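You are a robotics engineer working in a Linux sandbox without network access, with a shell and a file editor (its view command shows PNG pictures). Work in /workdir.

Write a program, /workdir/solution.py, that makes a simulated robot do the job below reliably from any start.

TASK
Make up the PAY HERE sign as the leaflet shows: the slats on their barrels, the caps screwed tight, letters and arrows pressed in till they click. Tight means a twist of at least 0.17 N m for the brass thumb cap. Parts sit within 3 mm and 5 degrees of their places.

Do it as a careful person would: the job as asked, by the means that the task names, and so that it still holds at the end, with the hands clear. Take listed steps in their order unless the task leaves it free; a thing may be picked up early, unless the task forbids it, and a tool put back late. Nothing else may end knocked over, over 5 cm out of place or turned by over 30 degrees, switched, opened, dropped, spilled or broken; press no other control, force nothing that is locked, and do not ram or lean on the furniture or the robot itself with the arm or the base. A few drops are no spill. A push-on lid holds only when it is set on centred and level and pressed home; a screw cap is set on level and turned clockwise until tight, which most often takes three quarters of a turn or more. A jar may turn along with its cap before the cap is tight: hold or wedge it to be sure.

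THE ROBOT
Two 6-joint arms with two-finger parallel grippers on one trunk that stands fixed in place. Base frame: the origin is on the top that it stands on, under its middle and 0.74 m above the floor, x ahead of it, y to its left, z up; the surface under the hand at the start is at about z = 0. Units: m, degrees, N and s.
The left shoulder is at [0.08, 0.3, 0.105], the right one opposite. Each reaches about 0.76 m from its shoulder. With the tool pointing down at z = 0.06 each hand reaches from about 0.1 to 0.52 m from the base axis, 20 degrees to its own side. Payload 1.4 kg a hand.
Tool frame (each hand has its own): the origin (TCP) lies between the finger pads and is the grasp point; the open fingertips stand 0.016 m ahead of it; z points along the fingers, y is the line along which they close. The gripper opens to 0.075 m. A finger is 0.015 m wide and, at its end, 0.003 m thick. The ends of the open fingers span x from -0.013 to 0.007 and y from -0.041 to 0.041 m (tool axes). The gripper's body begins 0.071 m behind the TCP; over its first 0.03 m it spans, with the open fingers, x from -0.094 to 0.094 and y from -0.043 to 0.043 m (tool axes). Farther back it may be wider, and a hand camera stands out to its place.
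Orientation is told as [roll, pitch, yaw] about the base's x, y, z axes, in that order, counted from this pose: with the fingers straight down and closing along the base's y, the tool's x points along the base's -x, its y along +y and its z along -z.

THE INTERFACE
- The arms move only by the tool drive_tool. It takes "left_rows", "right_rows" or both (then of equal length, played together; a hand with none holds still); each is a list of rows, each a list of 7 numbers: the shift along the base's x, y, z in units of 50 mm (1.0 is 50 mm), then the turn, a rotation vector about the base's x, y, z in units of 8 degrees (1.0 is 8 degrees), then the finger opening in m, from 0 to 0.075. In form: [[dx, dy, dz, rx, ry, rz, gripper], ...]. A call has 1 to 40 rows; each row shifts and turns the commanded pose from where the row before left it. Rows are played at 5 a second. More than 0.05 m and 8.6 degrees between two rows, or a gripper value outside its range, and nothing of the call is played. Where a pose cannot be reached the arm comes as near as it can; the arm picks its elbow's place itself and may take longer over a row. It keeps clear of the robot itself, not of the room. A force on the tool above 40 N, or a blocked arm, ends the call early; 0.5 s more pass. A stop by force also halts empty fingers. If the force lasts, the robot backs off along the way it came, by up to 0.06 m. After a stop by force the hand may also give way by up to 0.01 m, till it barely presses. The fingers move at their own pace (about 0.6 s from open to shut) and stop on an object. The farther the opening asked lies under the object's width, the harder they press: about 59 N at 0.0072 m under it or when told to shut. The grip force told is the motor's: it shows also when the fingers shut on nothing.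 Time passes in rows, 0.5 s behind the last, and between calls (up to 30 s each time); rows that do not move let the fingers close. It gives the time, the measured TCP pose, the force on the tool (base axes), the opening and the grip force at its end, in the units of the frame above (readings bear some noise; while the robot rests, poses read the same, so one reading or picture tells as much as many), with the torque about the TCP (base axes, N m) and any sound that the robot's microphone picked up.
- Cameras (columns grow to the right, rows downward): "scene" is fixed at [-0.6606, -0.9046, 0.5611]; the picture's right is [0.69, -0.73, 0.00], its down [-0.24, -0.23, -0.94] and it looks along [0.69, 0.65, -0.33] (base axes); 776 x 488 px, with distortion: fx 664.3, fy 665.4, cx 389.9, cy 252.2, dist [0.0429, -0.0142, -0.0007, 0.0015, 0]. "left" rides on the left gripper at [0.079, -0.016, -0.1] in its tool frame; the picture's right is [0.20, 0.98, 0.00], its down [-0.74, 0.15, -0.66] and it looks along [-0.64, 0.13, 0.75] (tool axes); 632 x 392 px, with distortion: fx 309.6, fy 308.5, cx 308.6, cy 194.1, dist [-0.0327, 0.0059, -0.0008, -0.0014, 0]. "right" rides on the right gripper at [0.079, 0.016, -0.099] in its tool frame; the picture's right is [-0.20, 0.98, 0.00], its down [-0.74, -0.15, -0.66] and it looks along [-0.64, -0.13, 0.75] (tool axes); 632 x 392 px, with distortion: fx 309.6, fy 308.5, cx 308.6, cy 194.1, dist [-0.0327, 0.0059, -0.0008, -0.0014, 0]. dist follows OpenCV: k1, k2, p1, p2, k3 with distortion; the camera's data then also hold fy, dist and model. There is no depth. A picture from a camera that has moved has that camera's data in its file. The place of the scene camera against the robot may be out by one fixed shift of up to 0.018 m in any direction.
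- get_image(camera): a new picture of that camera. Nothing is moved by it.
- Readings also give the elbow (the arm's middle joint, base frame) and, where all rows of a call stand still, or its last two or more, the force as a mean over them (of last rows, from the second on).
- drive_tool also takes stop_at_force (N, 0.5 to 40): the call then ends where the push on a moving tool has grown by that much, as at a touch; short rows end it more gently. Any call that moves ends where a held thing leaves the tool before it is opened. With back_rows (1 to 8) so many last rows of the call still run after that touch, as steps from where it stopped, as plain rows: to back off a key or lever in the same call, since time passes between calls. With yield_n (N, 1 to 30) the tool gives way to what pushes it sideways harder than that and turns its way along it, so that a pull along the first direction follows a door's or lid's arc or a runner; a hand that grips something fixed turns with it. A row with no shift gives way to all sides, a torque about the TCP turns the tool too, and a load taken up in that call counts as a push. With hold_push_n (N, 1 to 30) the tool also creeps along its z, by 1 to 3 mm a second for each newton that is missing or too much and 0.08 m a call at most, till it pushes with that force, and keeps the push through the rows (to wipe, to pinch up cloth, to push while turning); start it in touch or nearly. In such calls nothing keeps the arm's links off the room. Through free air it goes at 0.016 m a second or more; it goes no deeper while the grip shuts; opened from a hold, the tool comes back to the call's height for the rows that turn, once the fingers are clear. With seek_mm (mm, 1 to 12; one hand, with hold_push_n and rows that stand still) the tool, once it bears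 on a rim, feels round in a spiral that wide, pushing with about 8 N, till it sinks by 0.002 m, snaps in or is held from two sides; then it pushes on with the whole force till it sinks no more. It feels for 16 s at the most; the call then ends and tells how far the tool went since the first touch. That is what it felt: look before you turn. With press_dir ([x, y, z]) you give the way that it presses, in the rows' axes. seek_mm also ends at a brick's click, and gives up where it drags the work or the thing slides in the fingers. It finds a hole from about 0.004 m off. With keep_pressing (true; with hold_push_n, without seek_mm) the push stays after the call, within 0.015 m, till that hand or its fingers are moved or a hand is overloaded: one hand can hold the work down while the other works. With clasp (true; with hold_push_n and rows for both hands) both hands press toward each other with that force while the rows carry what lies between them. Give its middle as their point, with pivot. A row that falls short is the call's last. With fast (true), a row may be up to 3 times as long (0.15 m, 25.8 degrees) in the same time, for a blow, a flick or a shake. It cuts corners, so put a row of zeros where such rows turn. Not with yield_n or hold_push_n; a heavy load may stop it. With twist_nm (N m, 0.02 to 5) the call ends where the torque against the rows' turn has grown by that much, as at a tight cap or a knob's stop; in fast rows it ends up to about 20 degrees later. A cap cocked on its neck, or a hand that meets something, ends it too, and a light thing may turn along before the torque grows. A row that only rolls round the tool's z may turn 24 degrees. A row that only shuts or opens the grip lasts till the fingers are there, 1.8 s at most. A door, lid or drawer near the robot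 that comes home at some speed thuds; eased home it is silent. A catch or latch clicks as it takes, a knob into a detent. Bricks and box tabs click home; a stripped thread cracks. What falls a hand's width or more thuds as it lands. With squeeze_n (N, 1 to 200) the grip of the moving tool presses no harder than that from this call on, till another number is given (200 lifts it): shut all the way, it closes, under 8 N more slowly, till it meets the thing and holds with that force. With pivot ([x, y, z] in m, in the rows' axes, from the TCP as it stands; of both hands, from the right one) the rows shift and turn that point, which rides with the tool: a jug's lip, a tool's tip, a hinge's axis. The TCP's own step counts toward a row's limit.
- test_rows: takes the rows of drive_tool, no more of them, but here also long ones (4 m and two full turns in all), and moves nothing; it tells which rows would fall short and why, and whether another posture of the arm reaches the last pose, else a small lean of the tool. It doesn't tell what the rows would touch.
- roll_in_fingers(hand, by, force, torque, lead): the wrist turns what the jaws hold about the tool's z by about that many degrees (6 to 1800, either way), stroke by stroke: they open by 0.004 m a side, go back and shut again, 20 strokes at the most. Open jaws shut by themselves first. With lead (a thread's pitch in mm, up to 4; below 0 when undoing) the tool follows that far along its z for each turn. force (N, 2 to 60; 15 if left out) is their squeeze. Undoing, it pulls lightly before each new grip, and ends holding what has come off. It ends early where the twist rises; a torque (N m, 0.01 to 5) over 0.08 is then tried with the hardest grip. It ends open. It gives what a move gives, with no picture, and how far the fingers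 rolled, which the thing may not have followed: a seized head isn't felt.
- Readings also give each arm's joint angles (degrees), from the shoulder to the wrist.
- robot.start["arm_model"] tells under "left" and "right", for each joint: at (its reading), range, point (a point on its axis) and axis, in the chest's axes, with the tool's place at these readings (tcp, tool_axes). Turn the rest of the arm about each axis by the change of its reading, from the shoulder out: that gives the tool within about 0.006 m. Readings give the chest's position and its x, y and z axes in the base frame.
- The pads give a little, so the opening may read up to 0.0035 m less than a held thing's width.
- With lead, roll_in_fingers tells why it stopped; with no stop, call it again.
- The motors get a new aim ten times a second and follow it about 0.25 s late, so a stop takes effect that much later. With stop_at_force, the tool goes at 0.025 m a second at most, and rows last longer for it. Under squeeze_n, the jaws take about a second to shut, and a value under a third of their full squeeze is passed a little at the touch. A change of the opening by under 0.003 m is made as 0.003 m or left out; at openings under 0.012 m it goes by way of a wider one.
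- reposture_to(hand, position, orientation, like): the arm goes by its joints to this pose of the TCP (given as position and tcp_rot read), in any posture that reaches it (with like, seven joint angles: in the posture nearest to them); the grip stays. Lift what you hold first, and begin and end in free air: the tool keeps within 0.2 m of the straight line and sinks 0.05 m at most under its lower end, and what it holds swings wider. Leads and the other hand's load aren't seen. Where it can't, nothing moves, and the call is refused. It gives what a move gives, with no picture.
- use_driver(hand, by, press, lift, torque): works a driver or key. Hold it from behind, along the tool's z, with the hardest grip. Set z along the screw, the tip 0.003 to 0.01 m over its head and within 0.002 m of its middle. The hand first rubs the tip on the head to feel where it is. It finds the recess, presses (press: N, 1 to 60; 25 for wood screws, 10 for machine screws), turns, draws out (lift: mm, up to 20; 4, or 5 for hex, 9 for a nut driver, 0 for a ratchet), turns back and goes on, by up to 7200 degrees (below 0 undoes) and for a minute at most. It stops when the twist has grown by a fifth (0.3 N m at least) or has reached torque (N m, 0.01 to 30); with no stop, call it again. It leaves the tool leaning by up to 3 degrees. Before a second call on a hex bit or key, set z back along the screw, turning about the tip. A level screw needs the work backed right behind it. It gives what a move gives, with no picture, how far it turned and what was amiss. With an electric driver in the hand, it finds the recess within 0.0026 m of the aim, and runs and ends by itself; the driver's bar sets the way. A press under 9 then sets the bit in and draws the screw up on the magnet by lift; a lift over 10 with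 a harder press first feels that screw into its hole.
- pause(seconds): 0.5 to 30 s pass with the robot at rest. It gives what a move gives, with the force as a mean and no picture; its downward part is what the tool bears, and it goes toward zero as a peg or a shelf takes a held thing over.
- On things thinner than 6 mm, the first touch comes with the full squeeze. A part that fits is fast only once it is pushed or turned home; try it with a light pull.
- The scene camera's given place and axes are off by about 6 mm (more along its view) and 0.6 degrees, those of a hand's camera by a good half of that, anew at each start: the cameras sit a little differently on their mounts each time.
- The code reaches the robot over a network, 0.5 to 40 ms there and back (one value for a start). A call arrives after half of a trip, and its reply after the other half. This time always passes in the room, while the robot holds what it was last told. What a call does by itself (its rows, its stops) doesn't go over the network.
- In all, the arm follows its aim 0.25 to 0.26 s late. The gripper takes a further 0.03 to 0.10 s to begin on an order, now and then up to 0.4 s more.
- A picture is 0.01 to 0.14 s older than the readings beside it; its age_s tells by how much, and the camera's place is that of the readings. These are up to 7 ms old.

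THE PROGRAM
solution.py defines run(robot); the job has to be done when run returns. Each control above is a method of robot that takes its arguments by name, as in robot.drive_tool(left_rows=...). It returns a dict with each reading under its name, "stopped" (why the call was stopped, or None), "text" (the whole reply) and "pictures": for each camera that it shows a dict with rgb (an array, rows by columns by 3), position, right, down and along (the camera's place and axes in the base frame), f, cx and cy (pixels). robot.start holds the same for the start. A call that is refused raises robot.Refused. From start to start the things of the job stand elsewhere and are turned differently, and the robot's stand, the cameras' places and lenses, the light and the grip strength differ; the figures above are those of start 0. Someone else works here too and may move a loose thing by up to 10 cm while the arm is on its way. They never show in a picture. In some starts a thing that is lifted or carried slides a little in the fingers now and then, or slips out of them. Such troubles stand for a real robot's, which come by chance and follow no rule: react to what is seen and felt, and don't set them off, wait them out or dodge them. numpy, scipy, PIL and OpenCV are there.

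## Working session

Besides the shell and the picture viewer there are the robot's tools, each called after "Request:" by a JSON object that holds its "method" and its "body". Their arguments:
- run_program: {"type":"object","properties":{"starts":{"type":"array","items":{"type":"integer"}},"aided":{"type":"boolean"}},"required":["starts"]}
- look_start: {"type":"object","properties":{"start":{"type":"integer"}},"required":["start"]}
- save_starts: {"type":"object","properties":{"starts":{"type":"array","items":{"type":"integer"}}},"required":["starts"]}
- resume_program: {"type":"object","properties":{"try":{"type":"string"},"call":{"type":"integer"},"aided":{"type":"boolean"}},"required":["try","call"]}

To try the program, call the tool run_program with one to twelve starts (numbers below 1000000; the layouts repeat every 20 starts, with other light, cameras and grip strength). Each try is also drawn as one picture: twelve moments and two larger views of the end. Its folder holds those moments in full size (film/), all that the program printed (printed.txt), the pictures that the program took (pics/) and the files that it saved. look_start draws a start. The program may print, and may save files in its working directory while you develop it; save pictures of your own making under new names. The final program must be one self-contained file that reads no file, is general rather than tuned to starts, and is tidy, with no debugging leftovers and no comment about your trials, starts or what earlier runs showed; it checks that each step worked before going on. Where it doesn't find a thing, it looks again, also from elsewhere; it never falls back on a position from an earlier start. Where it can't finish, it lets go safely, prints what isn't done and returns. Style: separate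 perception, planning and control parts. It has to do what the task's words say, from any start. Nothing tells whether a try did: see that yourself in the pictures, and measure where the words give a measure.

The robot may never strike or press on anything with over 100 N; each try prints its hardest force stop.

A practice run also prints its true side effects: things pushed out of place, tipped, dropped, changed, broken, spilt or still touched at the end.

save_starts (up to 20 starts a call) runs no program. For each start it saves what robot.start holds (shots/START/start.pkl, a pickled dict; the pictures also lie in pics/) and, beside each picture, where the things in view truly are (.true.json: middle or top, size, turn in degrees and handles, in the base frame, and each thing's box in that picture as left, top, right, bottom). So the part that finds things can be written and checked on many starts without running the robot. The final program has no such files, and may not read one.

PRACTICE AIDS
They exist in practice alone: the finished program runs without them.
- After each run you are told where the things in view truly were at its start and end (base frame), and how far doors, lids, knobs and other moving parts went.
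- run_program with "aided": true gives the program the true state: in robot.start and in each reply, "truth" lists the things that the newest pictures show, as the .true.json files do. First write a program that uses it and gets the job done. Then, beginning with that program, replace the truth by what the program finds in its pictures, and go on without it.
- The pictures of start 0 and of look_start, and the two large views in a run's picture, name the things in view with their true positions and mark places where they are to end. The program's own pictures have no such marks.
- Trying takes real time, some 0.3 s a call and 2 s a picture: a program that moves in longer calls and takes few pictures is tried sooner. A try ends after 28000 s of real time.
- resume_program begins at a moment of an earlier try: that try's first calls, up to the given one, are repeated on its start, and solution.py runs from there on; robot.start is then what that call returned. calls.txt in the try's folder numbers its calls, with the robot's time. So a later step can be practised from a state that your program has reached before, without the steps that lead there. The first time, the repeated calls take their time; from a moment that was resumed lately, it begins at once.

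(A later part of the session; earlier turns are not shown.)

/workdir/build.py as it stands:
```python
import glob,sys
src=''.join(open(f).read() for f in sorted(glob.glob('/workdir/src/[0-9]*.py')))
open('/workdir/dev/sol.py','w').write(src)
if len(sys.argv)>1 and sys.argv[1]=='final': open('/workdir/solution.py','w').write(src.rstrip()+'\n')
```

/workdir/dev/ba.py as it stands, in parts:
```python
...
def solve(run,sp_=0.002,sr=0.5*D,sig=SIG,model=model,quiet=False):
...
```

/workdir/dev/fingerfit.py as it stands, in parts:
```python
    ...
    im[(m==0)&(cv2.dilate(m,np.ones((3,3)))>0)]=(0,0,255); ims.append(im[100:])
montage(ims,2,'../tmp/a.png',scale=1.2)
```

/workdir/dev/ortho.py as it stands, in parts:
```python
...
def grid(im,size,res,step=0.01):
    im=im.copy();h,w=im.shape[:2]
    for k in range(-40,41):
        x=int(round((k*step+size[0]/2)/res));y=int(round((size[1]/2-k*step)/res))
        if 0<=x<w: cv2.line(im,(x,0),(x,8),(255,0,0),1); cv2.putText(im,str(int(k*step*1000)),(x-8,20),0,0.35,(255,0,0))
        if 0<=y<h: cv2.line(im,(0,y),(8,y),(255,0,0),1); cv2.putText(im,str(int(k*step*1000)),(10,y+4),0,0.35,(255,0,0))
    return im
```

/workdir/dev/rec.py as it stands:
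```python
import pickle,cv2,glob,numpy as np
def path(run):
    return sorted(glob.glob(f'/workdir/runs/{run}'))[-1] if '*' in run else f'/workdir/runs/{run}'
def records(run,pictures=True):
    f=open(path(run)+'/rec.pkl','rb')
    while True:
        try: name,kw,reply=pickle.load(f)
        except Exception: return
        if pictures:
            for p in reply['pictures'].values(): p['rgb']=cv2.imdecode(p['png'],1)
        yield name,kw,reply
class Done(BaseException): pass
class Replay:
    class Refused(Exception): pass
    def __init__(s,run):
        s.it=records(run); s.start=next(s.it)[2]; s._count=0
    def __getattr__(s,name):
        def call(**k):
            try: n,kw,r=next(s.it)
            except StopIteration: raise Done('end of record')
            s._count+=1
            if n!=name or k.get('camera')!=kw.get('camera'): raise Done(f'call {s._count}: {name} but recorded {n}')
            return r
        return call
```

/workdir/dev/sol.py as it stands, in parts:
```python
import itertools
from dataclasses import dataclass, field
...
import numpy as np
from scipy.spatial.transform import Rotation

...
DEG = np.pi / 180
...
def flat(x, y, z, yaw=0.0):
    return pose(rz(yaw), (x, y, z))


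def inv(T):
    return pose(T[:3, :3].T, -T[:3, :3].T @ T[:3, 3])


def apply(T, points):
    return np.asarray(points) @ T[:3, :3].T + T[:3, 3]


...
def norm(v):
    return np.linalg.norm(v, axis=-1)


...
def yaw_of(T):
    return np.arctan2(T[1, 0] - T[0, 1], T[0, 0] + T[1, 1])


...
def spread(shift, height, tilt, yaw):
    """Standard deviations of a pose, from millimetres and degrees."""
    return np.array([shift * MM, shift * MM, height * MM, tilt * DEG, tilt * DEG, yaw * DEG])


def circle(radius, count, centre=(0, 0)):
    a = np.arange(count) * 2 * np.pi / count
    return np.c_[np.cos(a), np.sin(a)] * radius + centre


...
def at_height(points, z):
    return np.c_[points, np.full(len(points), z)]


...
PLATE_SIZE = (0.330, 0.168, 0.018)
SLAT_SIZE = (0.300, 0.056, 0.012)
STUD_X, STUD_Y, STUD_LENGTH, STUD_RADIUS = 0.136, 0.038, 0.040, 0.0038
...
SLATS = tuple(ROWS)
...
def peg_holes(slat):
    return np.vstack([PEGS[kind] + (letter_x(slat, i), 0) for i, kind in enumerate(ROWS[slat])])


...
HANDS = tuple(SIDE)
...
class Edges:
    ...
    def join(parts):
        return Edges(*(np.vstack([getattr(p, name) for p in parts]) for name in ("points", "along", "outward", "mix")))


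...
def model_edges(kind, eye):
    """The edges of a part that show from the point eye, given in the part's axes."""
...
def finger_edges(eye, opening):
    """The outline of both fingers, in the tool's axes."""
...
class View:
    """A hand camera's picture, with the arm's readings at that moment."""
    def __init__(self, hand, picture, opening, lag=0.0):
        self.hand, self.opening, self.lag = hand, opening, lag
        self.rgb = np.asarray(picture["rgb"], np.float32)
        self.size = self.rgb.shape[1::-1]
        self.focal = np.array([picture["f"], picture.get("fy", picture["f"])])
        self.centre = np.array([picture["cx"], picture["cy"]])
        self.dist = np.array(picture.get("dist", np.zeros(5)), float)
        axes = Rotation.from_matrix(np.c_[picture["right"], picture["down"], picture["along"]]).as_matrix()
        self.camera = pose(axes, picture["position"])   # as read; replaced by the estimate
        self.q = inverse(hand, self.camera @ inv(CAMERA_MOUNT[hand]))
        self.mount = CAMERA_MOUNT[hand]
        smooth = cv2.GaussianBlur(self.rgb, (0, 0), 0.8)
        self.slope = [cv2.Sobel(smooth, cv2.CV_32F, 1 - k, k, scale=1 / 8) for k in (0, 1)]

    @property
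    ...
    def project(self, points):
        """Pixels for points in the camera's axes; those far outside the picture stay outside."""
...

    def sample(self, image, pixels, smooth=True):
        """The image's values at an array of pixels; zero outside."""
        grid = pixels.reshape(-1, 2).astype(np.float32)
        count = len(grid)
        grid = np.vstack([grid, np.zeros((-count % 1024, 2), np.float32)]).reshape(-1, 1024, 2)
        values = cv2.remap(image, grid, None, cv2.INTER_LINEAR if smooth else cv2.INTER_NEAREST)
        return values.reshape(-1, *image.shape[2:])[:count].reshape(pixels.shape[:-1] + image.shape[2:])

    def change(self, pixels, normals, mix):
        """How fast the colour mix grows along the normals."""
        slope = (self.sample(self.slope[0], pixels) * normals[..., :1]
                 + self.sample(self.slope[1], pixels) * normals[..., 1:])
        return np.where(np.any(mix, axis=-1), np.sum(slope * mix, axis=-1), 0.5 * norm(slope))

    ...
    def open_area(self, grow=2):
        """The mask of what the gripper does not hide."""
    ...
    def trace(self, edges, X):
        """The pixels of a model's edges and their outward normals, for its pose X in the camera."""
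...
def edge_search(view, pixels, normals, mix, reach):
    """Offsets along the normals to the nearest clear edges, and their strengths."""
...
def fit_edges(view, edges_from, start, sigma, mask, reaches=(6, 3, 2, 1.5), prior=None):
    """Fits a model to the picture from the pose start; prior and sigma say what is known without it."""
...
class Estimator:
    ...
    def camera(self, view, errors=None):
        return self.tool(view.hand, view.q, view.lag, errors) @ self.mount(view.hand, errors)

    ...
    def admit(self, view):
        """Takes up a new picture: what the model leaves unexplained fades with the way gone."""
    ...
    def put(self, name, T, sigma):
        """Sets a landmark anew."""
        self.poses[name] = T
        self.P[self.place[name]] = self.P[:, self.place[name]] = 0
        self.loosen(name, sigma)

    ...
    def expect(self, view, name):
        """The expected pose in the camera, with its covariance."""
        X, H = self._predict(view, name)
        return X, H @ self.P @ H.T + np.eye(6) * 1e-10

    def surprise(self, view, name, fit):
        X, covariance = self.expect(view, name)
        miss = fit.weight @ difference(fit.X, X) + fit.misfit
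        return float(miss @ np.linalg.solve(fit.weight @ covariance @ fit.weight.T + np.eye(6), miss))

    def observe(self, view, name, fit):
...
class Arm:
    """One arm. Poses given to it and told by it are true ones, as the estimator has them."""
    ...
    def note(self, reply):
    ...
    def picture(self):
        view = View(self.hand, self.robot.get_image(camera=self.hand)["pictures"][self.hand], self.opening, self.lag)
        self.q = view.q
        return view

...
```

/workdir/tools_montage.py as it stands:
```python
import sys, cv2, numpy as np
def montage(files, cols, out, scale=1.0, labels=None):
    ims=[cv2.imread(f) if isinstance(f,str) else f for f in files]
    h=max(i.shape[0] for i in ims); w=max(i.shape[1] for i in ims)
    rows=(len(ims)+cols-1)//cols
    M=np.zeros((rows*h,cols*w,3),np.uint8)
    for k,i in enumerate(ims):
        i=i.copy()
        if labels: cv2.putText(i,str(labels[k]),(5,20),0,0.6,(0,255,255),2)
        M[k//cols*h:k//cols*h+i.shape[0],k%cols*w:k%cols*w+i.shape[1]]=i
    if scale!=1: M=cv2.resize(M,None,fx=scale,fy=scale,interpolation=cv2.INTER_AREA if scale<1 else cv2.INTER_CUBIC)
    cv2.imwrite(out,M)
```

View /workdir/tmp/a.png

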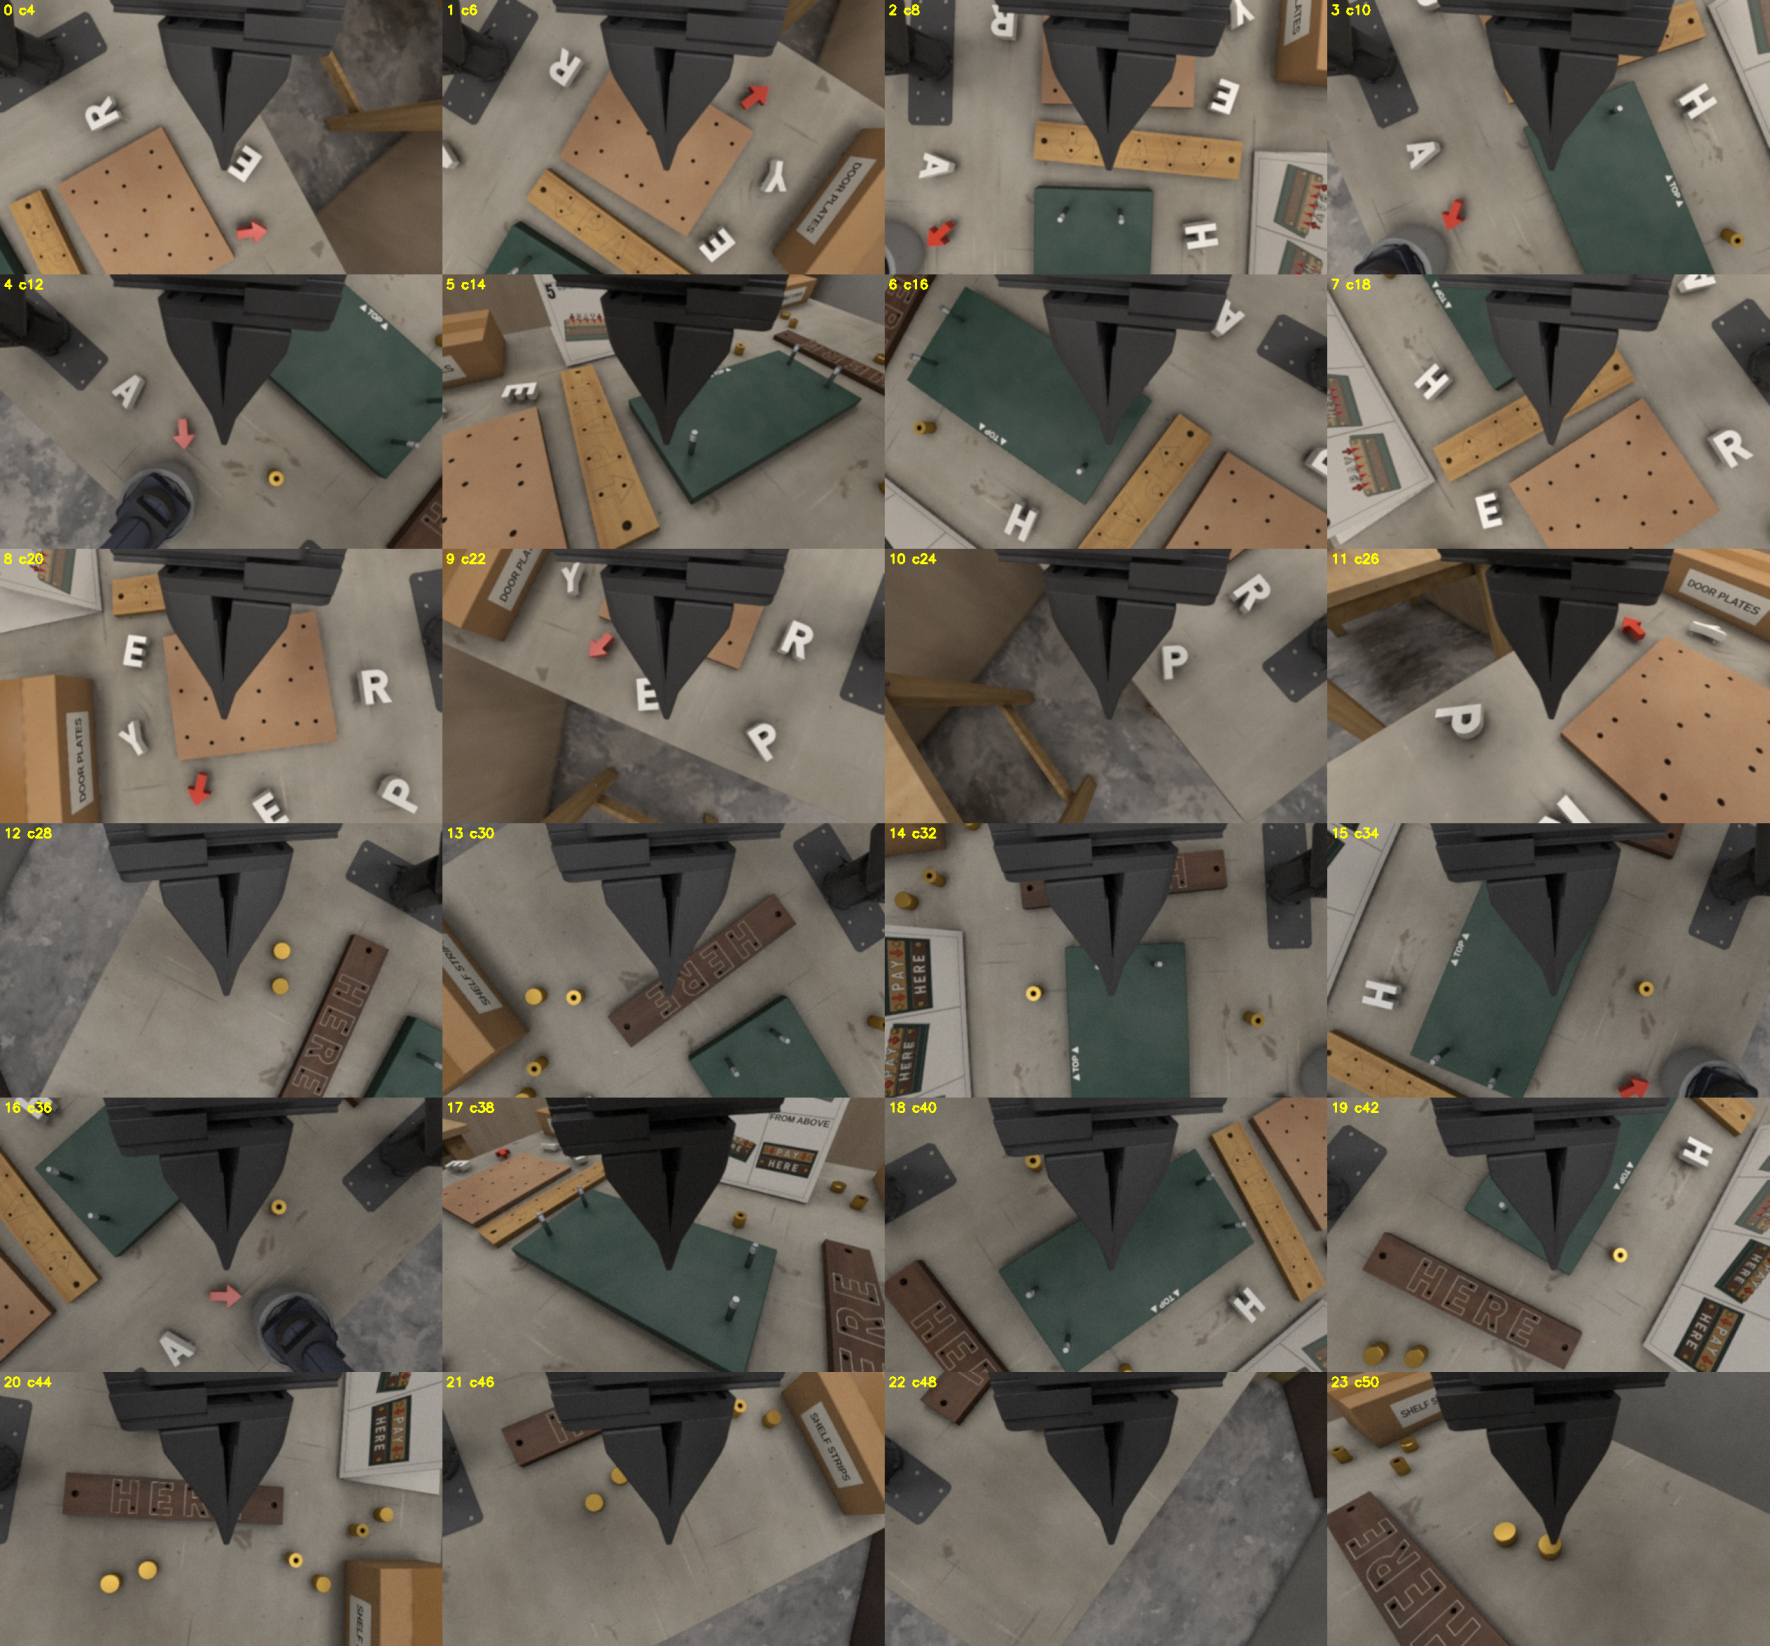

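```bash
cd /workdir && python3 - <<'E'
s=open('src/40_tracking.py').read()
s=s.replace('''        self.rgb = np.asarray(picture["rgb"], np.float32)
''','''        self.rgb = np.asarray(picture["rgb"], np.uint8)
''')
s=s.replace('''        smooth = cv2.GaussianBlur(self.rgb, (0, 0), 0.8)
        self.slope = [cv2.Sobel(smooth, cv2.CV_32F, 1 - k, k, scale=1 / 8) for k in (0, 1)]
''','''        self.white = np.full(3, 150.0, np.float32)   # the table's colour

    def colours(self, blur):
        """The picture with the table's colour as 1."""
        return cv2.GaussianBlur(self.rgb / self.white, (0, 0), blur)

    @functools.lru_cache(maxsize=2)
    def slopes(self):
        smooth = self.colours(0.8) * 150
        return [cv2.Sobel(smooth, cv2.CV_32F, 1 - k, k, scale=1 / 8) for k in (0, 1)]
''')
s=s.replace('''        slope = (self.sample(self.slope[0], pixels) * normals[..., :1]
                 + self.sample(self.slope[1], pixels) * normals[..., 1:])
''','''        slope = sum(self.sample(image, pixels) * normals[..., k:k + 1] for k, image in enumerate(self.slopes()))
''')
s=s.replace('''    def sample(self, image''','''    def ground(self, pixels, z):
        """The points at the height z that lie behind these pixels."""
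        K = np.array([[self.focal[0], 0, self.centre[0]], [0, self.focal[1], self.centre[1]], [0, 0, 1]])
        plane = cv2.undistortPoints(np.asarray(pixels, float).reshape(-1, 1, 2), K, self.dist)[:, 0]
        rays = at_height(plane, 1) @ self.camera[:3, :3].T
        return self.camera[:3, 3] + rays * ((z - self.camera[2, 3]) / np.minimum(rays[:, 2], -0.05))[:, None]

    def sample(self, image''')
open('src/40_tracking.py','w').write(s)
s=open('src/10_geometry.py').read()
s=s.replace('import itertools','import functools\nimport itertools')
open('src/10_geometry.py','w').write(s)
E
cat > src/50_finding.py <<'E'
# =====================================================================
# Perception: finding things without knowing where they are
# =====================================================================

def disc(diameter):
    size = int(diameter) // 2 * 2 + 1
    return cv2.getStructuringElement(cv2.MORPH_ELLIPSE, (size, size))


@dataclass
class Grid:
    """A level raster; rows run along x and columns along y."""
    corner: np.ndarray
    shape: tuple
    pace: float

    def points(self, z):
        cells = np.moveaxis(np.indices(self.shape), 0, -1) * self.pace + self.corner
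        return np.dstack([cells, np.full(self.shape, z)])

    def cells(self, points):
        return np.round((np.asarray(points)[..., :2] - self.corner) / self.pace).astype(int)

    def value(self, image, points):
        cells = np.clip(self.cells(np.nan_to_num(points)), 0, np.array(self.shape) - 1)
        return image[cells[..., 0], cells[..., 1]]

    def hull(self, points, margin=0.0):
        """The mask of the cells under the points' hull."""
        mask = np.zeros(self.shape, np.uint8)
        outline = cv2.convexHull(self.cells(points)[:, ::-1].astype(np.int32))
        cv2.fillConvexPoly(mask, outline, 1)
        cv2.polylines(mask, [outline], True, 1, int(2 * margin / self.pace) + 1)
        return mask > 0


BENCH = Grid(np.array([-0.15, -0.9]), (240, 450), 0.004)


def steep(view, points):
    """Which points the camera looks down on, from not too far."""
    sight = view.camera[:3, 3] - points
    return (sight[..., 2] > 0.5 * norm(sight)) & (norm(sight) < 0.55)


def from_above(view, image, grid, z, mask):
    """The image laid out on the grid at the height z, and where it is known."""
    points = grid.points(z)
    pixels = view.pixels(points)
    return view.sample(image, pixels), (view.sample(mask, pixels, False) > 0) & steep(view, points)


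def table_colour(views):
    """The commonest pale colour ahead of the robot."""
    ahead = Grid(np.array([0.1, -0.5]), (40, 100), 0.01)
    colours = np.vstack([colour[known] for colour, known in (
        from_above(view, view.rgb, ahead, 0, view.open_area(6)) for view in views)]).astype(np.float32) + 1
    pale = colours[colours.max(axis=1) < 1.45 * colours.min(axis=1)]
    return np.median(pale[pale[:, 1] > 0.7 * np.percentile(pale[:, 1], 75)], axis=0)


def dark_spots(view, mask, z):
    """Where on a top at the height z there are small black discs."""
    red = view.colours(0.7)[..., 0]
    around = cv2.morphologyEx(red, cv2.MORPH_OPEN, disc(3))
    around = cv2.morphologyEx(around, cv2.MORPH_CLOSE, disc(np.clip(4.5 / (view.camera[2, 3] - z), 11, 41)))
    dark = ((red < 0.62 * around) & (around > 0.35)).astype(np.uint8)
    _, _, stats, centres = cv2.connectedComponentsWithStats(dark)
    width, height, area = stats[1:, 2:].T
    good = (area >= 4) & (area > 0.5 * width * height) & (width < 2.5 * height) & (height < 2.5 * width)
    centres = centres[1:][good & (view.sample(mask, centres[1:], False) > 0)] if len(area) else centres[1:]
    if not len(centres):
        return np.zeros((0, 2))
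    points = view.ground(centres, z)
    return points[steep(view, points), :2]


def slat_guesses(slat, spots, count=3):
    """Poses that lay the slat's holes on the most spots, each as x, y, yaw and scale."""
    holes = np.vstack([peg_holes(slat), [(-STUD_X, 0), (STUD_X, 0)]]) @ (1, 1j)
    spots = spots[:90] @ (1, 1j)
    a, b = np.triu_indices(len(holes), 1)
    i, j = np.nonzero(np.abs(np.abs(spots[:, None] - spots) - 0.11) < 0.06)
    factor = (spots[j] - spots[i])[:, None] / (holes[b] - holes[a])
    pair, model = np.nonzero(np.abs(np.abs(factor) - 1) < 0.08)
    factor = factor[pair, model]
    origin = spots[i[pair]] - factor * holes[a[model]]
    if not len(origin):
        return []
    laid = origin[:, None] + factor[:, None] * holes
    miss, nearest = cKDTree(np.c_[spots.real, spots.imag]).query(np.dstack([laid.real, laid.imag]),
                                                                 distance_upper_bound=0.003)
    merit = np.clip(1 - (miss / 0.004) ** 2, 0, 1).sum(axis=1)
    guesses = []
    while len(guesses) < count and merit.max() > 4.2:
        best = np.argmax(merit)
        met = np.isfinite(miss[best])
        turned, middle = np.polyfit(holes[met], spots[nearest[best, met]], 1)
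        guesses.append((middle.real, middle.imag, np.angle(turned), abs(turned)))
        merit[(np.abs(origin - middle) < 0.01) & (np.abs(factor - turned) < 0.2)] = merit[best] = 0
    return guesses


def find_slat(view, slat, mask, z=SLAT_SIZE[2]):
    """The slat's fit in this picture, found by the pattern of its holes."""
    eye = view.camera[:3, 3]
    for x, y, yaw, scale in slat_guesses(slat, dark_spots(view, mask, z)):
        T = flat(*(eye + (np.array([x, y, z]) - eye) / scale), yaw)
        fit = fit_edges(view, functools.partial(model_edges, slat), inv(view.camera) @ T, spread(5, 10, 4, 3), mask,
                        (4, 3, 2, 1.5, 1.5))
        if fit and fit.found > 0.7 and fit.shown > 0.3:
            return fit
    return None


def plate_guess(views):
    """The rough pose of the biggest green patch, with its far side as the top."""
    votes = np.zeros(BENCH.shape)
    for view in views:
        colour, known = from_above(view, view.colours(1.5), BENCH, PLATE_SIZE[2], view.open_area(4))
        green = (colour[..., 1] > 1.25 * colour[..., 0]) & (colour[..., 1] > 0.2)
        votes += known * np.where(green, 1, -0.6)
    patch = cv2.morphologyEx((votes > 0).astype(np.uint8), cv2.MORPH_OPEN, np.ones((2, 2), np.uint8))
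    count, labels, stats, _ = cv2.connectedComponentsWithStats(cv2.morphologyEx(patch, cv2.MORPH_CLOSE, disc(5)))
    if count < 2:
        return None
    points = BENCH.points(0)[labels == 1 + np.argmax(stats[1:, cv2.CC_STAT_AREA])][:, :2]
    middle, size, angle = cv2.minAreaRect(points.astype(np.float32))
    if abs(max(size) - PLATE_SIZE[0]) > 0.04 or abs(min(size) - PLATE_SIZE[1]) > 0.04:
        return None
    yaw = angle * DEG + (np.pi / 2 if size[0] < size[1] else 0)
    return flat(*middle, PLATE_SIZE[2], yaw % np.pi - np.pi)


E
sed -i 's/^from scipy.spatial.transform import Rotation/from scipy.spatial import cKDTree\nfrom scipy.spatial.transform import Rotation/' src/10_geometry.py
python3 build.py
cat > dev/util.py <<'E'
import sys,json; sys.path.insert(0,'/workdir')
from sol import *
from rec import *
from tools_montage import montage
np.set_printoptions(precision=2,suppress=True,linewidth=220)
def load_views(run):
    est=Estimator(); out=[]; R=None
    class Rb: pass
    for i,(n,k,r) in enumerate(records(run)):
        if n=='start':
            rb=Rb(); rb.start=r; arms={h:Arm(rb,h,est) for h in HANDS}
        elif 'left_position' in r:
            for h in HANDS:
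                if h+'_rows' in k or k.get('hand')==h: arms[h].note(r)
        if n=='get_image' and k['camera'] in HANDS:
            a=arms[k['camera']]; v=View(a.hand,r['pictures'][a.hand],a.opening,a.lag); a.q=v.q; v.call=i; out.append(v)
    return out
def overlay(view,items,scale=2,mask=None):
    im=cv2.resize(view.rgb[...,::-1].copy(),None,fx=scale,fy=scale,interpolation=cv2.INTER_CUBIC)
    for kind,X,*c in items:
        e=model_edges(kind,inv(X)[:3,3]) if kind else finger_edges(inv(X)[:3,3],view.opening)
        for p in view.project(apply(X,e.points)):
            if abs(p).max()<2000: cv2.circle(im,tuple(np.round(((p+0.5)*scale-0.5)*16).astype(int)),12,c[0] if c else (255,0,255),-1,cv2.LINE_AA,4)
    return im[::-1,::-1].copy()
def truth(start):
    out=[]
    for f in glob.glob(f'/workdir/shots/{start%20}/pics/*.true.json'):
        for t in json.load(open(f))['things']:
            if not any(np.allclose(t['centre'],o['centre'],atol=0.002) for o in out): out.append(t)
    return out
E
cat > dev/t1.py <<'E'
from util import *
import time
for s in eval(sys.argv[1]):
    V=load_views(f'007_start{s}'); est=Estimator(); t=time.time()
    for h in HANDS:
        w=table_colour([v for v in V if v.hand==h])
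        for v in V:
            if v.hand==h: v.white=w
        print(h,w,end=' ')
    print()
    for i,v in enumerate(V):
        est.admit(v); line=f'{i:2d}'
        X,C=est.expect(v,None); m=np.zeros(v.rgb.shape[:2],np.uint8); m[3:-3,3:-3]=1
        fit=fit_edges(v,functools.partial(finger_edges,opening=v.opening),X,C,m,(10,6,3,2,1.5))
        line+=f' fing {fit.found:.2f} {fit.scatter:.2f} sur {est.surprise(v,None,fit):.0f}'
        if fit.found>0.6: est.observe(v,None,fit)
        for slat in SLATS:
            fit=find_slat(v,slat,v.open_area(4))
            if fit:
                if slat not in est.poses:
                    T=v.camera@fit.X; est.put(slat,flat(*T[:2,3],0.012,yaw_of(T)),spread(50,0.1,0.03,10))
                line+=f' | {slat} f{fit.found:.2f} s{fit.shown:.2f} sc{fit.scatter:.2f} sur {est.surprise(v,slat,fit):.0f}'
                est.observe(v,slat,fit)
        if len(eval(sys.argv[1]))==1: print(line)
    for v in V: est.admit(v)
    G=plate_guess(V); print('plate',G[:3,3]*1000,yaw_of(G)/DEG,time.time()-t)
    for n in SLATS: print(n,est.poses[n][:3,3]*1000,yaw_of(est.poses[n])/DEG,[(t['centre'],t['yaw']) for t in truth(s) if t['name']==n+' slat'])
    for h in HANDS: print(h,est.errors[h][:10]/DEG,est.errors[h][10:13]*1000,est.errors[h][13:16]/DEG)
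E
cd dev; python3 t1.py [0]
```

```text
left [138. 130. 117.] right [122. 116. 105.] 
 0 fing 0.97 0.24 sur 3 | oak f1.00 s0.43 sc0.20 sur 5
 1 fing 0.92 0.27 sur 3 | oak f1.00 s0.69 sc0.17 sur 12
 2 fing 0.92 0.27 sur 1 | oak f1.00 s0.88 sc0.27 sur 14
 3 fing 0.94 0.24 sur 3
 4 fing 0.94 0.25 sur 1
 5 fing 0.95 0.29 sur 4 | oak f1.00 s0.98 sc0.31 sur 15
 6 fing 0.74 0.27 sur 11 | oak f1.00 s0.63 sc0.17 sur 15
 7 fing 0.95 0.30 sur 1 | oak f1.00 s0.74 sc0.19 sur 15
 8 fing 0.95 0.26 sur 0
 9 fing 0.92 0.29 sur 4
10 fing 0.97 0.28 sur 3
11 fing 0.97 0.34 sur 1
12 fing 0.98 0.26 sur 5 | walnut f0.99 s0.81 sc0.24 sur 3
13 fing 0.82 0.31 sur 11 | walnut f1.00 s0.89 sc0.22 sur 2
14 fing 0.92 0.26 sur 3
15 fing 0.92 0.35 sur 5 | oak f1.00 s0.40 sc0.17 sur 38
16 fing 0.98 0.28 sur 2 | oak f1.00 s0.63 sc0.19 sur 39
17 fing 0.97 0.28 sur 4 | walnut f0.95 s0.52 sc0.24 sur 28
18 fing 0.76 0.44 sur 28 | oak f1.00 s0.87 sc0.19 sur 26 | walnut f0.98 s0.54 sc0.23 sur 46
19 fing 0.95 0.30 sur 12 | walnut f0.99 s1.00 sc0.26 sur 12
20 fing 0.85 0.33 sur 9 | walnut f0.93 s0.74 sc0.41 sur 4
21 fing 0.98 0.26 sur 1
22 fing 0.98 0.29 sur 1
23 fing 1.00 0.35 sur 2 | walnut f0.96 s0.72 sc0.27 sur 15
plate [325.31 -44.32  18.  ] -88.75463318824768 1.7245852947235107
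oak [381.02 176.65  12.06] -3.47729511586854 [([0.377, 0.172, 0.006], -4.0)]
walnut [ 322.12 -306.89   11.95] 4.722121067016717 [([0.312, -0.312, 0.006], 4.0)]
left [ 1.44 -0.98  1.07 -1.86 -2.1   2.24  0.02 -0.05 -0.    0.21] [ 0.1   1.46 -0.15] [-0.21  0.06 -0.05]
right [ 0.53 -0.07  0.14 -2.55  1.13  0.16 -0.02  0.19  0.01  0.34] [-0.98  2.01 -0.63] [-0.55  0.06 -0.34]
```

```bash
cd /workdir/dev; cat > t2.py <<'E'
from util import *
import time,pickle
for s in eval(sys.argv[1]):
    V=load_views(f'007_start{s}'); est=Estimator(); obs=[]
    for h in HANDS:
        w=table_colour([v for v in V if v.hand==h])
        for v in V:
            if v.hand==h: v.white=w
    for i,v in enumerate(V):
        est.admit(v)
        X,C=est.expect(v,None); m=np.zeros(v.rgb.shape[:2],np.uint8); m[3:-3,3:-3]=1
        fit=fit_edges(v,functools.partial(finger_edges,opening=v.opening),X,C,m,(10,6,3,2,1.5))
        if fit.found>0.88: est.observe(v,None,fit); obs.append((i,None,fit))
        for slat in SLATS:
            fit=find_slat(v,slat,v.open_area(4))
            if fit:
                if slat not in est.poses:
                    T=v.camera@fit.X; est.put(slat,flat(*T[:2,3],0.012,yaw_of(T)),spread(50,0.1,0.03,10))
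                est.observe(v,slat,fit); obs.append((i,slat,fit))
    for v in V: est.admit(v)
    G=plate_guess(V); est.put('plate',G,spread(5,0.1,0.03,1.5)); ims=[]; line=''
    for i,v in enumerate(V):
        est.admit(v); X,C=est.expect(v,'plate')
        fit=fit_edges(v,functools.partial(model_edges,'plate'),X,C,v.open_area(4),(8,6,4,3,2,1.5))
        if fit and fit.shown>0.25:
            line+=f' | {i} f{fit.found:.2f} s{fit.shown:.2f} sc{fit.scatter:.2f} sur {est.surprise(v,"plate",fit):.0f}'
            if fit.found>0.6: est.observe(v,'plate',fit); obs.append((i,'plate',fit))
            ims.append(overlay(v,[('plate',fit.X)],1.5))
    print(s,line)
    for n in SLATS: print('  ',n,est.poses[n][:3,3]*1000,yaw_of(est.poses[n])/DEG,[(t['centre'],t['yaw']) for t in truth(s) if t['name']==n+' slat'])
    pickle.dump(([(v.hand,v.q,v.lag) for v in V],obs,est),open(f'../tmp/obs{s}.pkl','wb'))
    montage(ims[:6],2,'../tmp/a.png')
E
python3 t2.py [0]
```

```text
0  | 2 f1.00 s0.38 sc0.31 sur 36 | 3 f0.84 s0.53 sc0.28 sur 54 | 4 f0.81 s0.40 sc0.23 sur 29 | 5 f0.85 s0.74 sc0.28 sur 12 | 6 f0.70 s0.77 sc0.32 sur 32 | 13 f1.00 s0.38 sc0.30 sur 20 | 14 f0.88 s0.49 sc0.30 sur 29 | 15 f0.77 s0.65 sc0.28 sur 25 | 16 f1.00 s0.35 sc0.16 sur 14 | 17 f0.86 s0.76 sc0.29 sur 16 | 18 f0.71 s0.88 sc0.29 sur 9 | 19 f0.79 s0.44 sc0.36 sur 22
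   oak [380.88 176.47  11.93] -3.4973143414382615 [([0.377, 0.172, 0.006], -4.0)]
   walnut [ 321.94 -307.16   11.88] 4.719675108237822 [([0.312, -0.312, 0.006], 4.0)]
```

View /workdir/tmp/a.png

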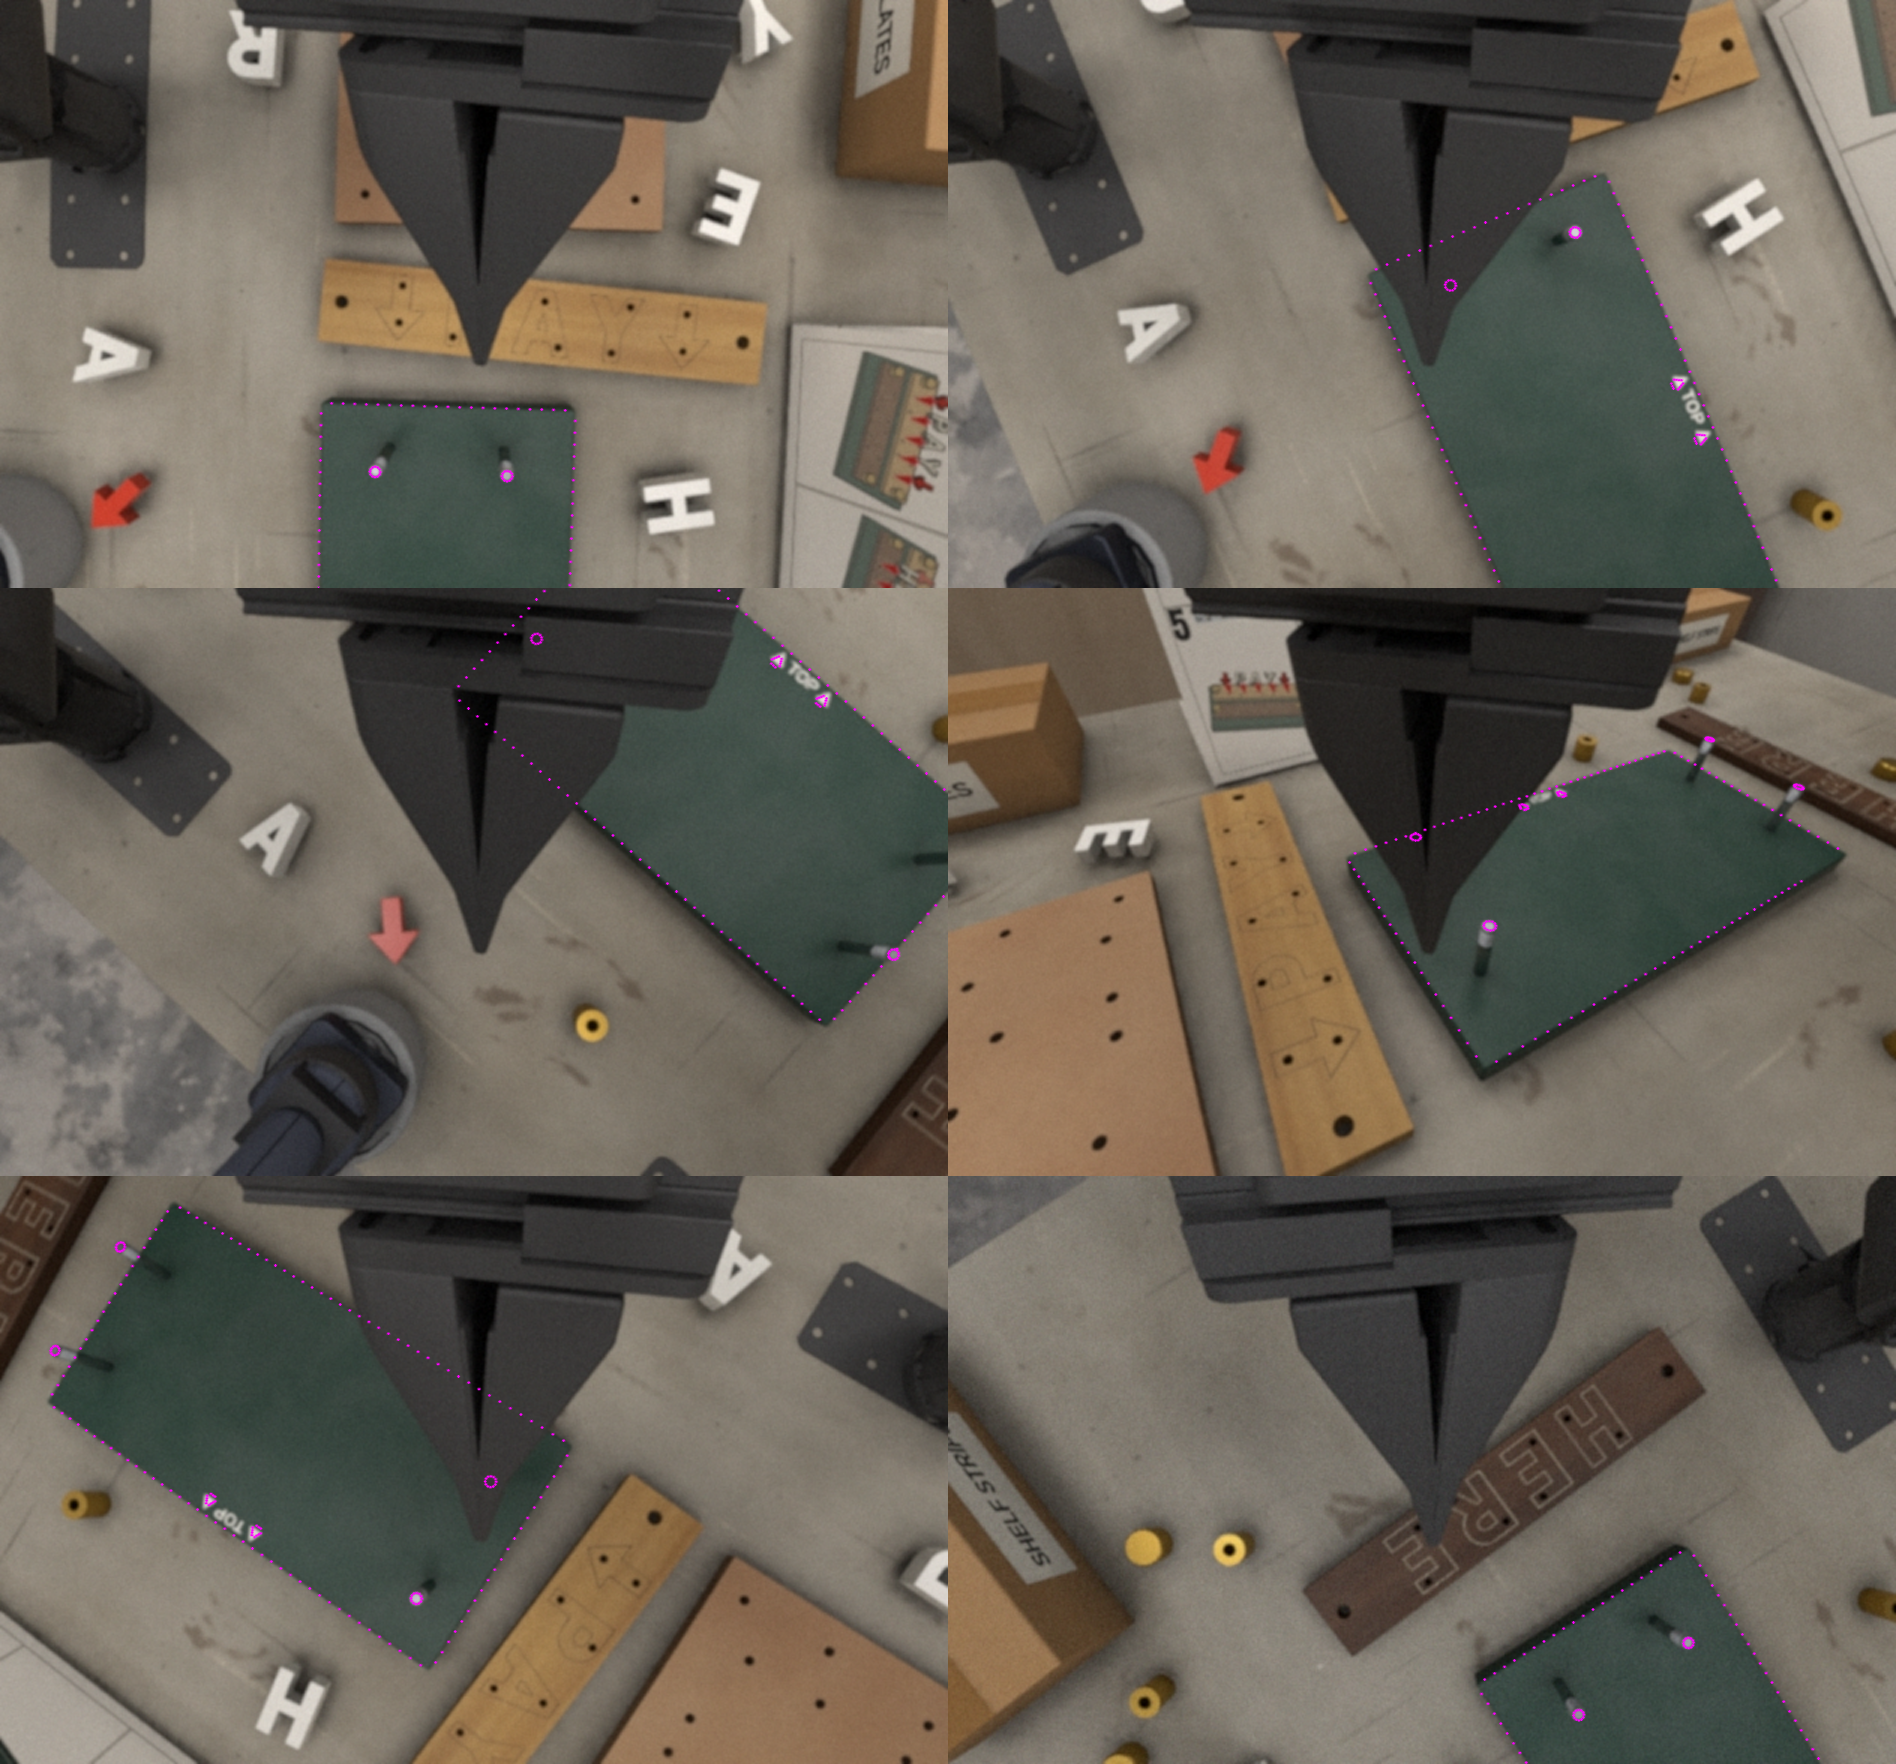

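```bash
cd /workdir/dev; python3 t2.py "range(10)" | grep -v '|' ; cat > modelfit.py <<'E'
from util import *
import pickle
def params(kind,e):
    P=e.points; n=len(P); out={}
    def add(name,sel,d): out[name]=np.where(sel[:,None],np.broadcast_to(d,P.shape),0)
    if kind=='plate':
        stud=P[:,2]>0.02; rim=~stud&((abs(abs(P[:,0])-PLATE_SIZE[0]/2)<1e-6)|(abs(abs(P[:,1])-PLATE_SIZE[1]/2)<1e-6)); mark=~stud&~rim
        sil=rim&(e.mix[:,0]>0)
        add('len',rim,np.sign(P)*[1,0,0]*(abs(e.outward[:,:1])>.5)); add('wid',rim,np.sign(P)*[0,1,0]*(abs(e.outward[:,1:2])>.5)); add('rim dy',rim,[0,1,0]); add('rim dx',rim,[1,0,0])
        add('facing',rim&~sil,e.outward)
        add('stud y',stud,np.sign(P)*[0,1,0]); add('stud z',stud,[0,0,1]); add('stud r',stud,e.outward)
        add('mark x',mark,np.sign(P)*[1,0,0]); add('mark y',mark,[0,1,0]); add('mark base',mark&(e.outward[:,1]<-.9),e.outward); add('mark side',mark&(e.outward[:,1]>-.9),e.outward)
    else:
        H=np.vstack([peg_holes(kind),[(-STUD_X,0),(STUD_X,0)]]); d=norm(P[:,None,:2]-H); k=d.argmin(1); hole=d.min(1)<0.0047
        hole&=(abs(P[:,1])<0.027)&(abs(P[:,0])<0.149)
        for i in range(len(H)):
            add(f'h{i}x',hole&(k==i),[1,0,0]); add(f'h{i}y',hole&(k==i),[0,1,0])
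        add('r peg',hole&(k<len(H)-2),e.outward); add('r end',hole&(k>=len(H)-2),e.outward); add('hole z',hole,[0,0,1]); add('facing',~hole&(e.mix[:,0]==-1),e.outward)
    return out
N={};b={};names={}
for s in range(10):
    V=load_views(f'007_start{s}'); _,obs,est=pickle.load(open(f'../tmp/obs{s}.pkl','rb'))
    for i,kind,fit in obs:
        if not kind or fit.shown<0.5: continue
        v=V[i]; X=fit.X; e=model_edges(kind,inv(X)[:3,3]); px,nr=v.trace(e,X); seen=v.sample(v.open_area(4),px,False)>0
        e,px,nr=e[seen],px[seen],nr[seen]; off,st=edge_search(v,px,nr,e.mix,2); w=np.clip((st-.8)/2.5,0,1)**.5*(abs(off)<1.8)/0.3
        def d(dP): return np.sum(nr*(v.project(apply(X,e.points+dP*1e-4))-px),1)/0.1
        A=np.array([d(np.eye(3)[k]) for k in range(3)]+[d(np.cross(np.eye(3)[k],e.points)*10) for k in range(3)]+[np.ones(len(e))]).T*w[:,None]
        pr=params(kind,e); B=np.array([d(x) for x in pr.values()]).T*w[:,None]; r=off*w
        Q=np.eye(len(r))-A@np.linalg.solve(A.T@A+np.diag([1e-3]*6+[1/0.1**2]),A.T)
        N[kind]=N.get(kind,0)+B.T@Q@B; b[kind]=b.get(kind,0)+B.T@Q@r; names[kind]=list(pr)
for k in N:
    C=np.linalg.inv(N[k]+np.eye(len(b[k]))); x=C@b[k]
    print(k,'; '.join(f'{n} {a:.2f}±{c**.5:.2f}' for n,a,c in zip(names[k],x,np.diag(C))))
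E
python3 modelfit.py
```

```text
   oak [380.88 176.47  11.93] -3.4973143414382615 [([0.377, 0.172, 0.006], -4.0)]
   walnut [ 321.94 -307.16   11.88] 4.719675108237822 [([0.312, -0.312, 0.006], 4.0)]
   oak [359.02 383.64  11.83] 1.7921791630192532 [([0.366, 0.385, 0.006], 2.0)]
   walnut [356.64 -77.6   12.06] 1.0100865464335256 [([0.362, -0.076, 0.006], 1.0)]
   oak [364.5  393.99  11.87] 1.1285262646466536 [([0.369, 0.386, 0.006], 0.0)]
   walnut [386.03 -98.78  12.  ] -1.221627962333659 [([0.376, -0.108, 0.006], -3.0)]
   oak [315.87 112.96  11.99] -0.03898354910482508 [([0.323, 0.115, 0.006], 0.0)]
   walnut [ 322.68 -327.94   11.93] -0.03855940690750422 [([0.33, -0.326, 0.006], 0.0)]
   oak [303.62 427.22  12.06] 1.0223960955216411 [([0.328, 0.423, 0.006], 0.0)]
   walnut [228.18 -47.33  11.89] 174.99123909075144 [([0.241, -0.049, 0.006], 174.0)]
   oak [382.44 371.51  11.85] -0.7944422762740749 [([0.38, 0.376, 0.006], 0.0)]
   walnut [335.95 -80.93  12.04] 0.4454266878730511 [([0.339, -0.078, 0.006], 1.0)]
   oak [379.33 183.52  11.85] 1.1209419618257739 [([0.38, 0.176, 0.006], 0.0)]
   walnut [ 282.49 -267.85   11.92] 179.0260966097555 [([0.275, -0.274, 0.006], 178.0)]
   oak [364.2  375.39  11.84] 179.6414555324873 [([0.364, 0.384, 0.006], -179.0)]
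   walnut [387.33 -74.49  12.06] -2.3617533536576767 [([0.399, -0.065, 0.006], -1.0)]
   oak [391.95 179.61  11.94] 0.273997258775614 [([0.38, 0.176, 0.006], 0.0)]
   walnut [ 368.84 -267.37   11.94] 3.2841081295378864 [([0.355, -0.271, 0.006], 3.0)]
   oak [332.57 419.78  11.86] -0.7891519235331101 [([0.33, 0.426, 0.006], 0.0)]
   walnut [317.42 -27.09  12.05] -0.3011861185373907 [([0.32, -0.021, 0.006], 1.0)]
oak h0x 0.05±0.03; h0y -0.01±0.02; h1x 0.04±0.03; h1y -0.00±0.02; h2x -0.13±0.04; h2y 0.01±0.02; h3x -0.14±0.04; h3y 0.01±0.02; h4x 0.03±0.05; h4y 0.02±0.02; h5x 0.01±0.05; h5y 0.04±0.02; h6x 0.15±0.05; h6y -0.01±0.03; h7x 0.02±0.05; h7y 0.02±0.02; h8x 0.02±0.04; h8y 0.01±0.03; h9x 0.02±0.04; h9y -0.01±0.03; h10x 0.02±0.03; h10y 0.01±0.02; h11x -0.02±0.04; h11y -0.01±0.02; r peg -0.43±0.01; r end -0.29±0.01; hole z 0.26±0.03; facing -0.14±0.03
walnut h0x 0.04±0.04; h0y -0.02±0.02; h1x -0.01±0.04; h1y 0.11±0.02; h2x 0.14±0.05; h2y -0.04±0.02; h3x -0.10±0.04; h3y 0.06±0.02; h4x 0.15±0.05; h4y 0.12±0.02; h5x 0.35±0.05; h5y -0.30±0.02; h6x 0.02±0.04; h6y -0.02±0.02; h7x -0.15±0.04; h7y 0.05±0.02; h8x 0.22±0.03; h8y 0.04±0.02; h9x -0.15±0.03; h9y 0.06±0.02; r peg -0.23±0.01; r end -0.40±0.01; hole z 0.70±0.03; facing -0.73±0.03
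plate len -0.18±0.03; wid 0.74±0.02; rim dy -0.14±0.02; rim dx -0.04±0.02; facing -0.67±0.04; stud y -0.05±0.01; stud z 0.43±0.03; stud r -0.11±0.01; mark x -0.02±0.01; mark y 1.04±0.68; mark base -0.65±0.68; mark side 0.94±0.30
```

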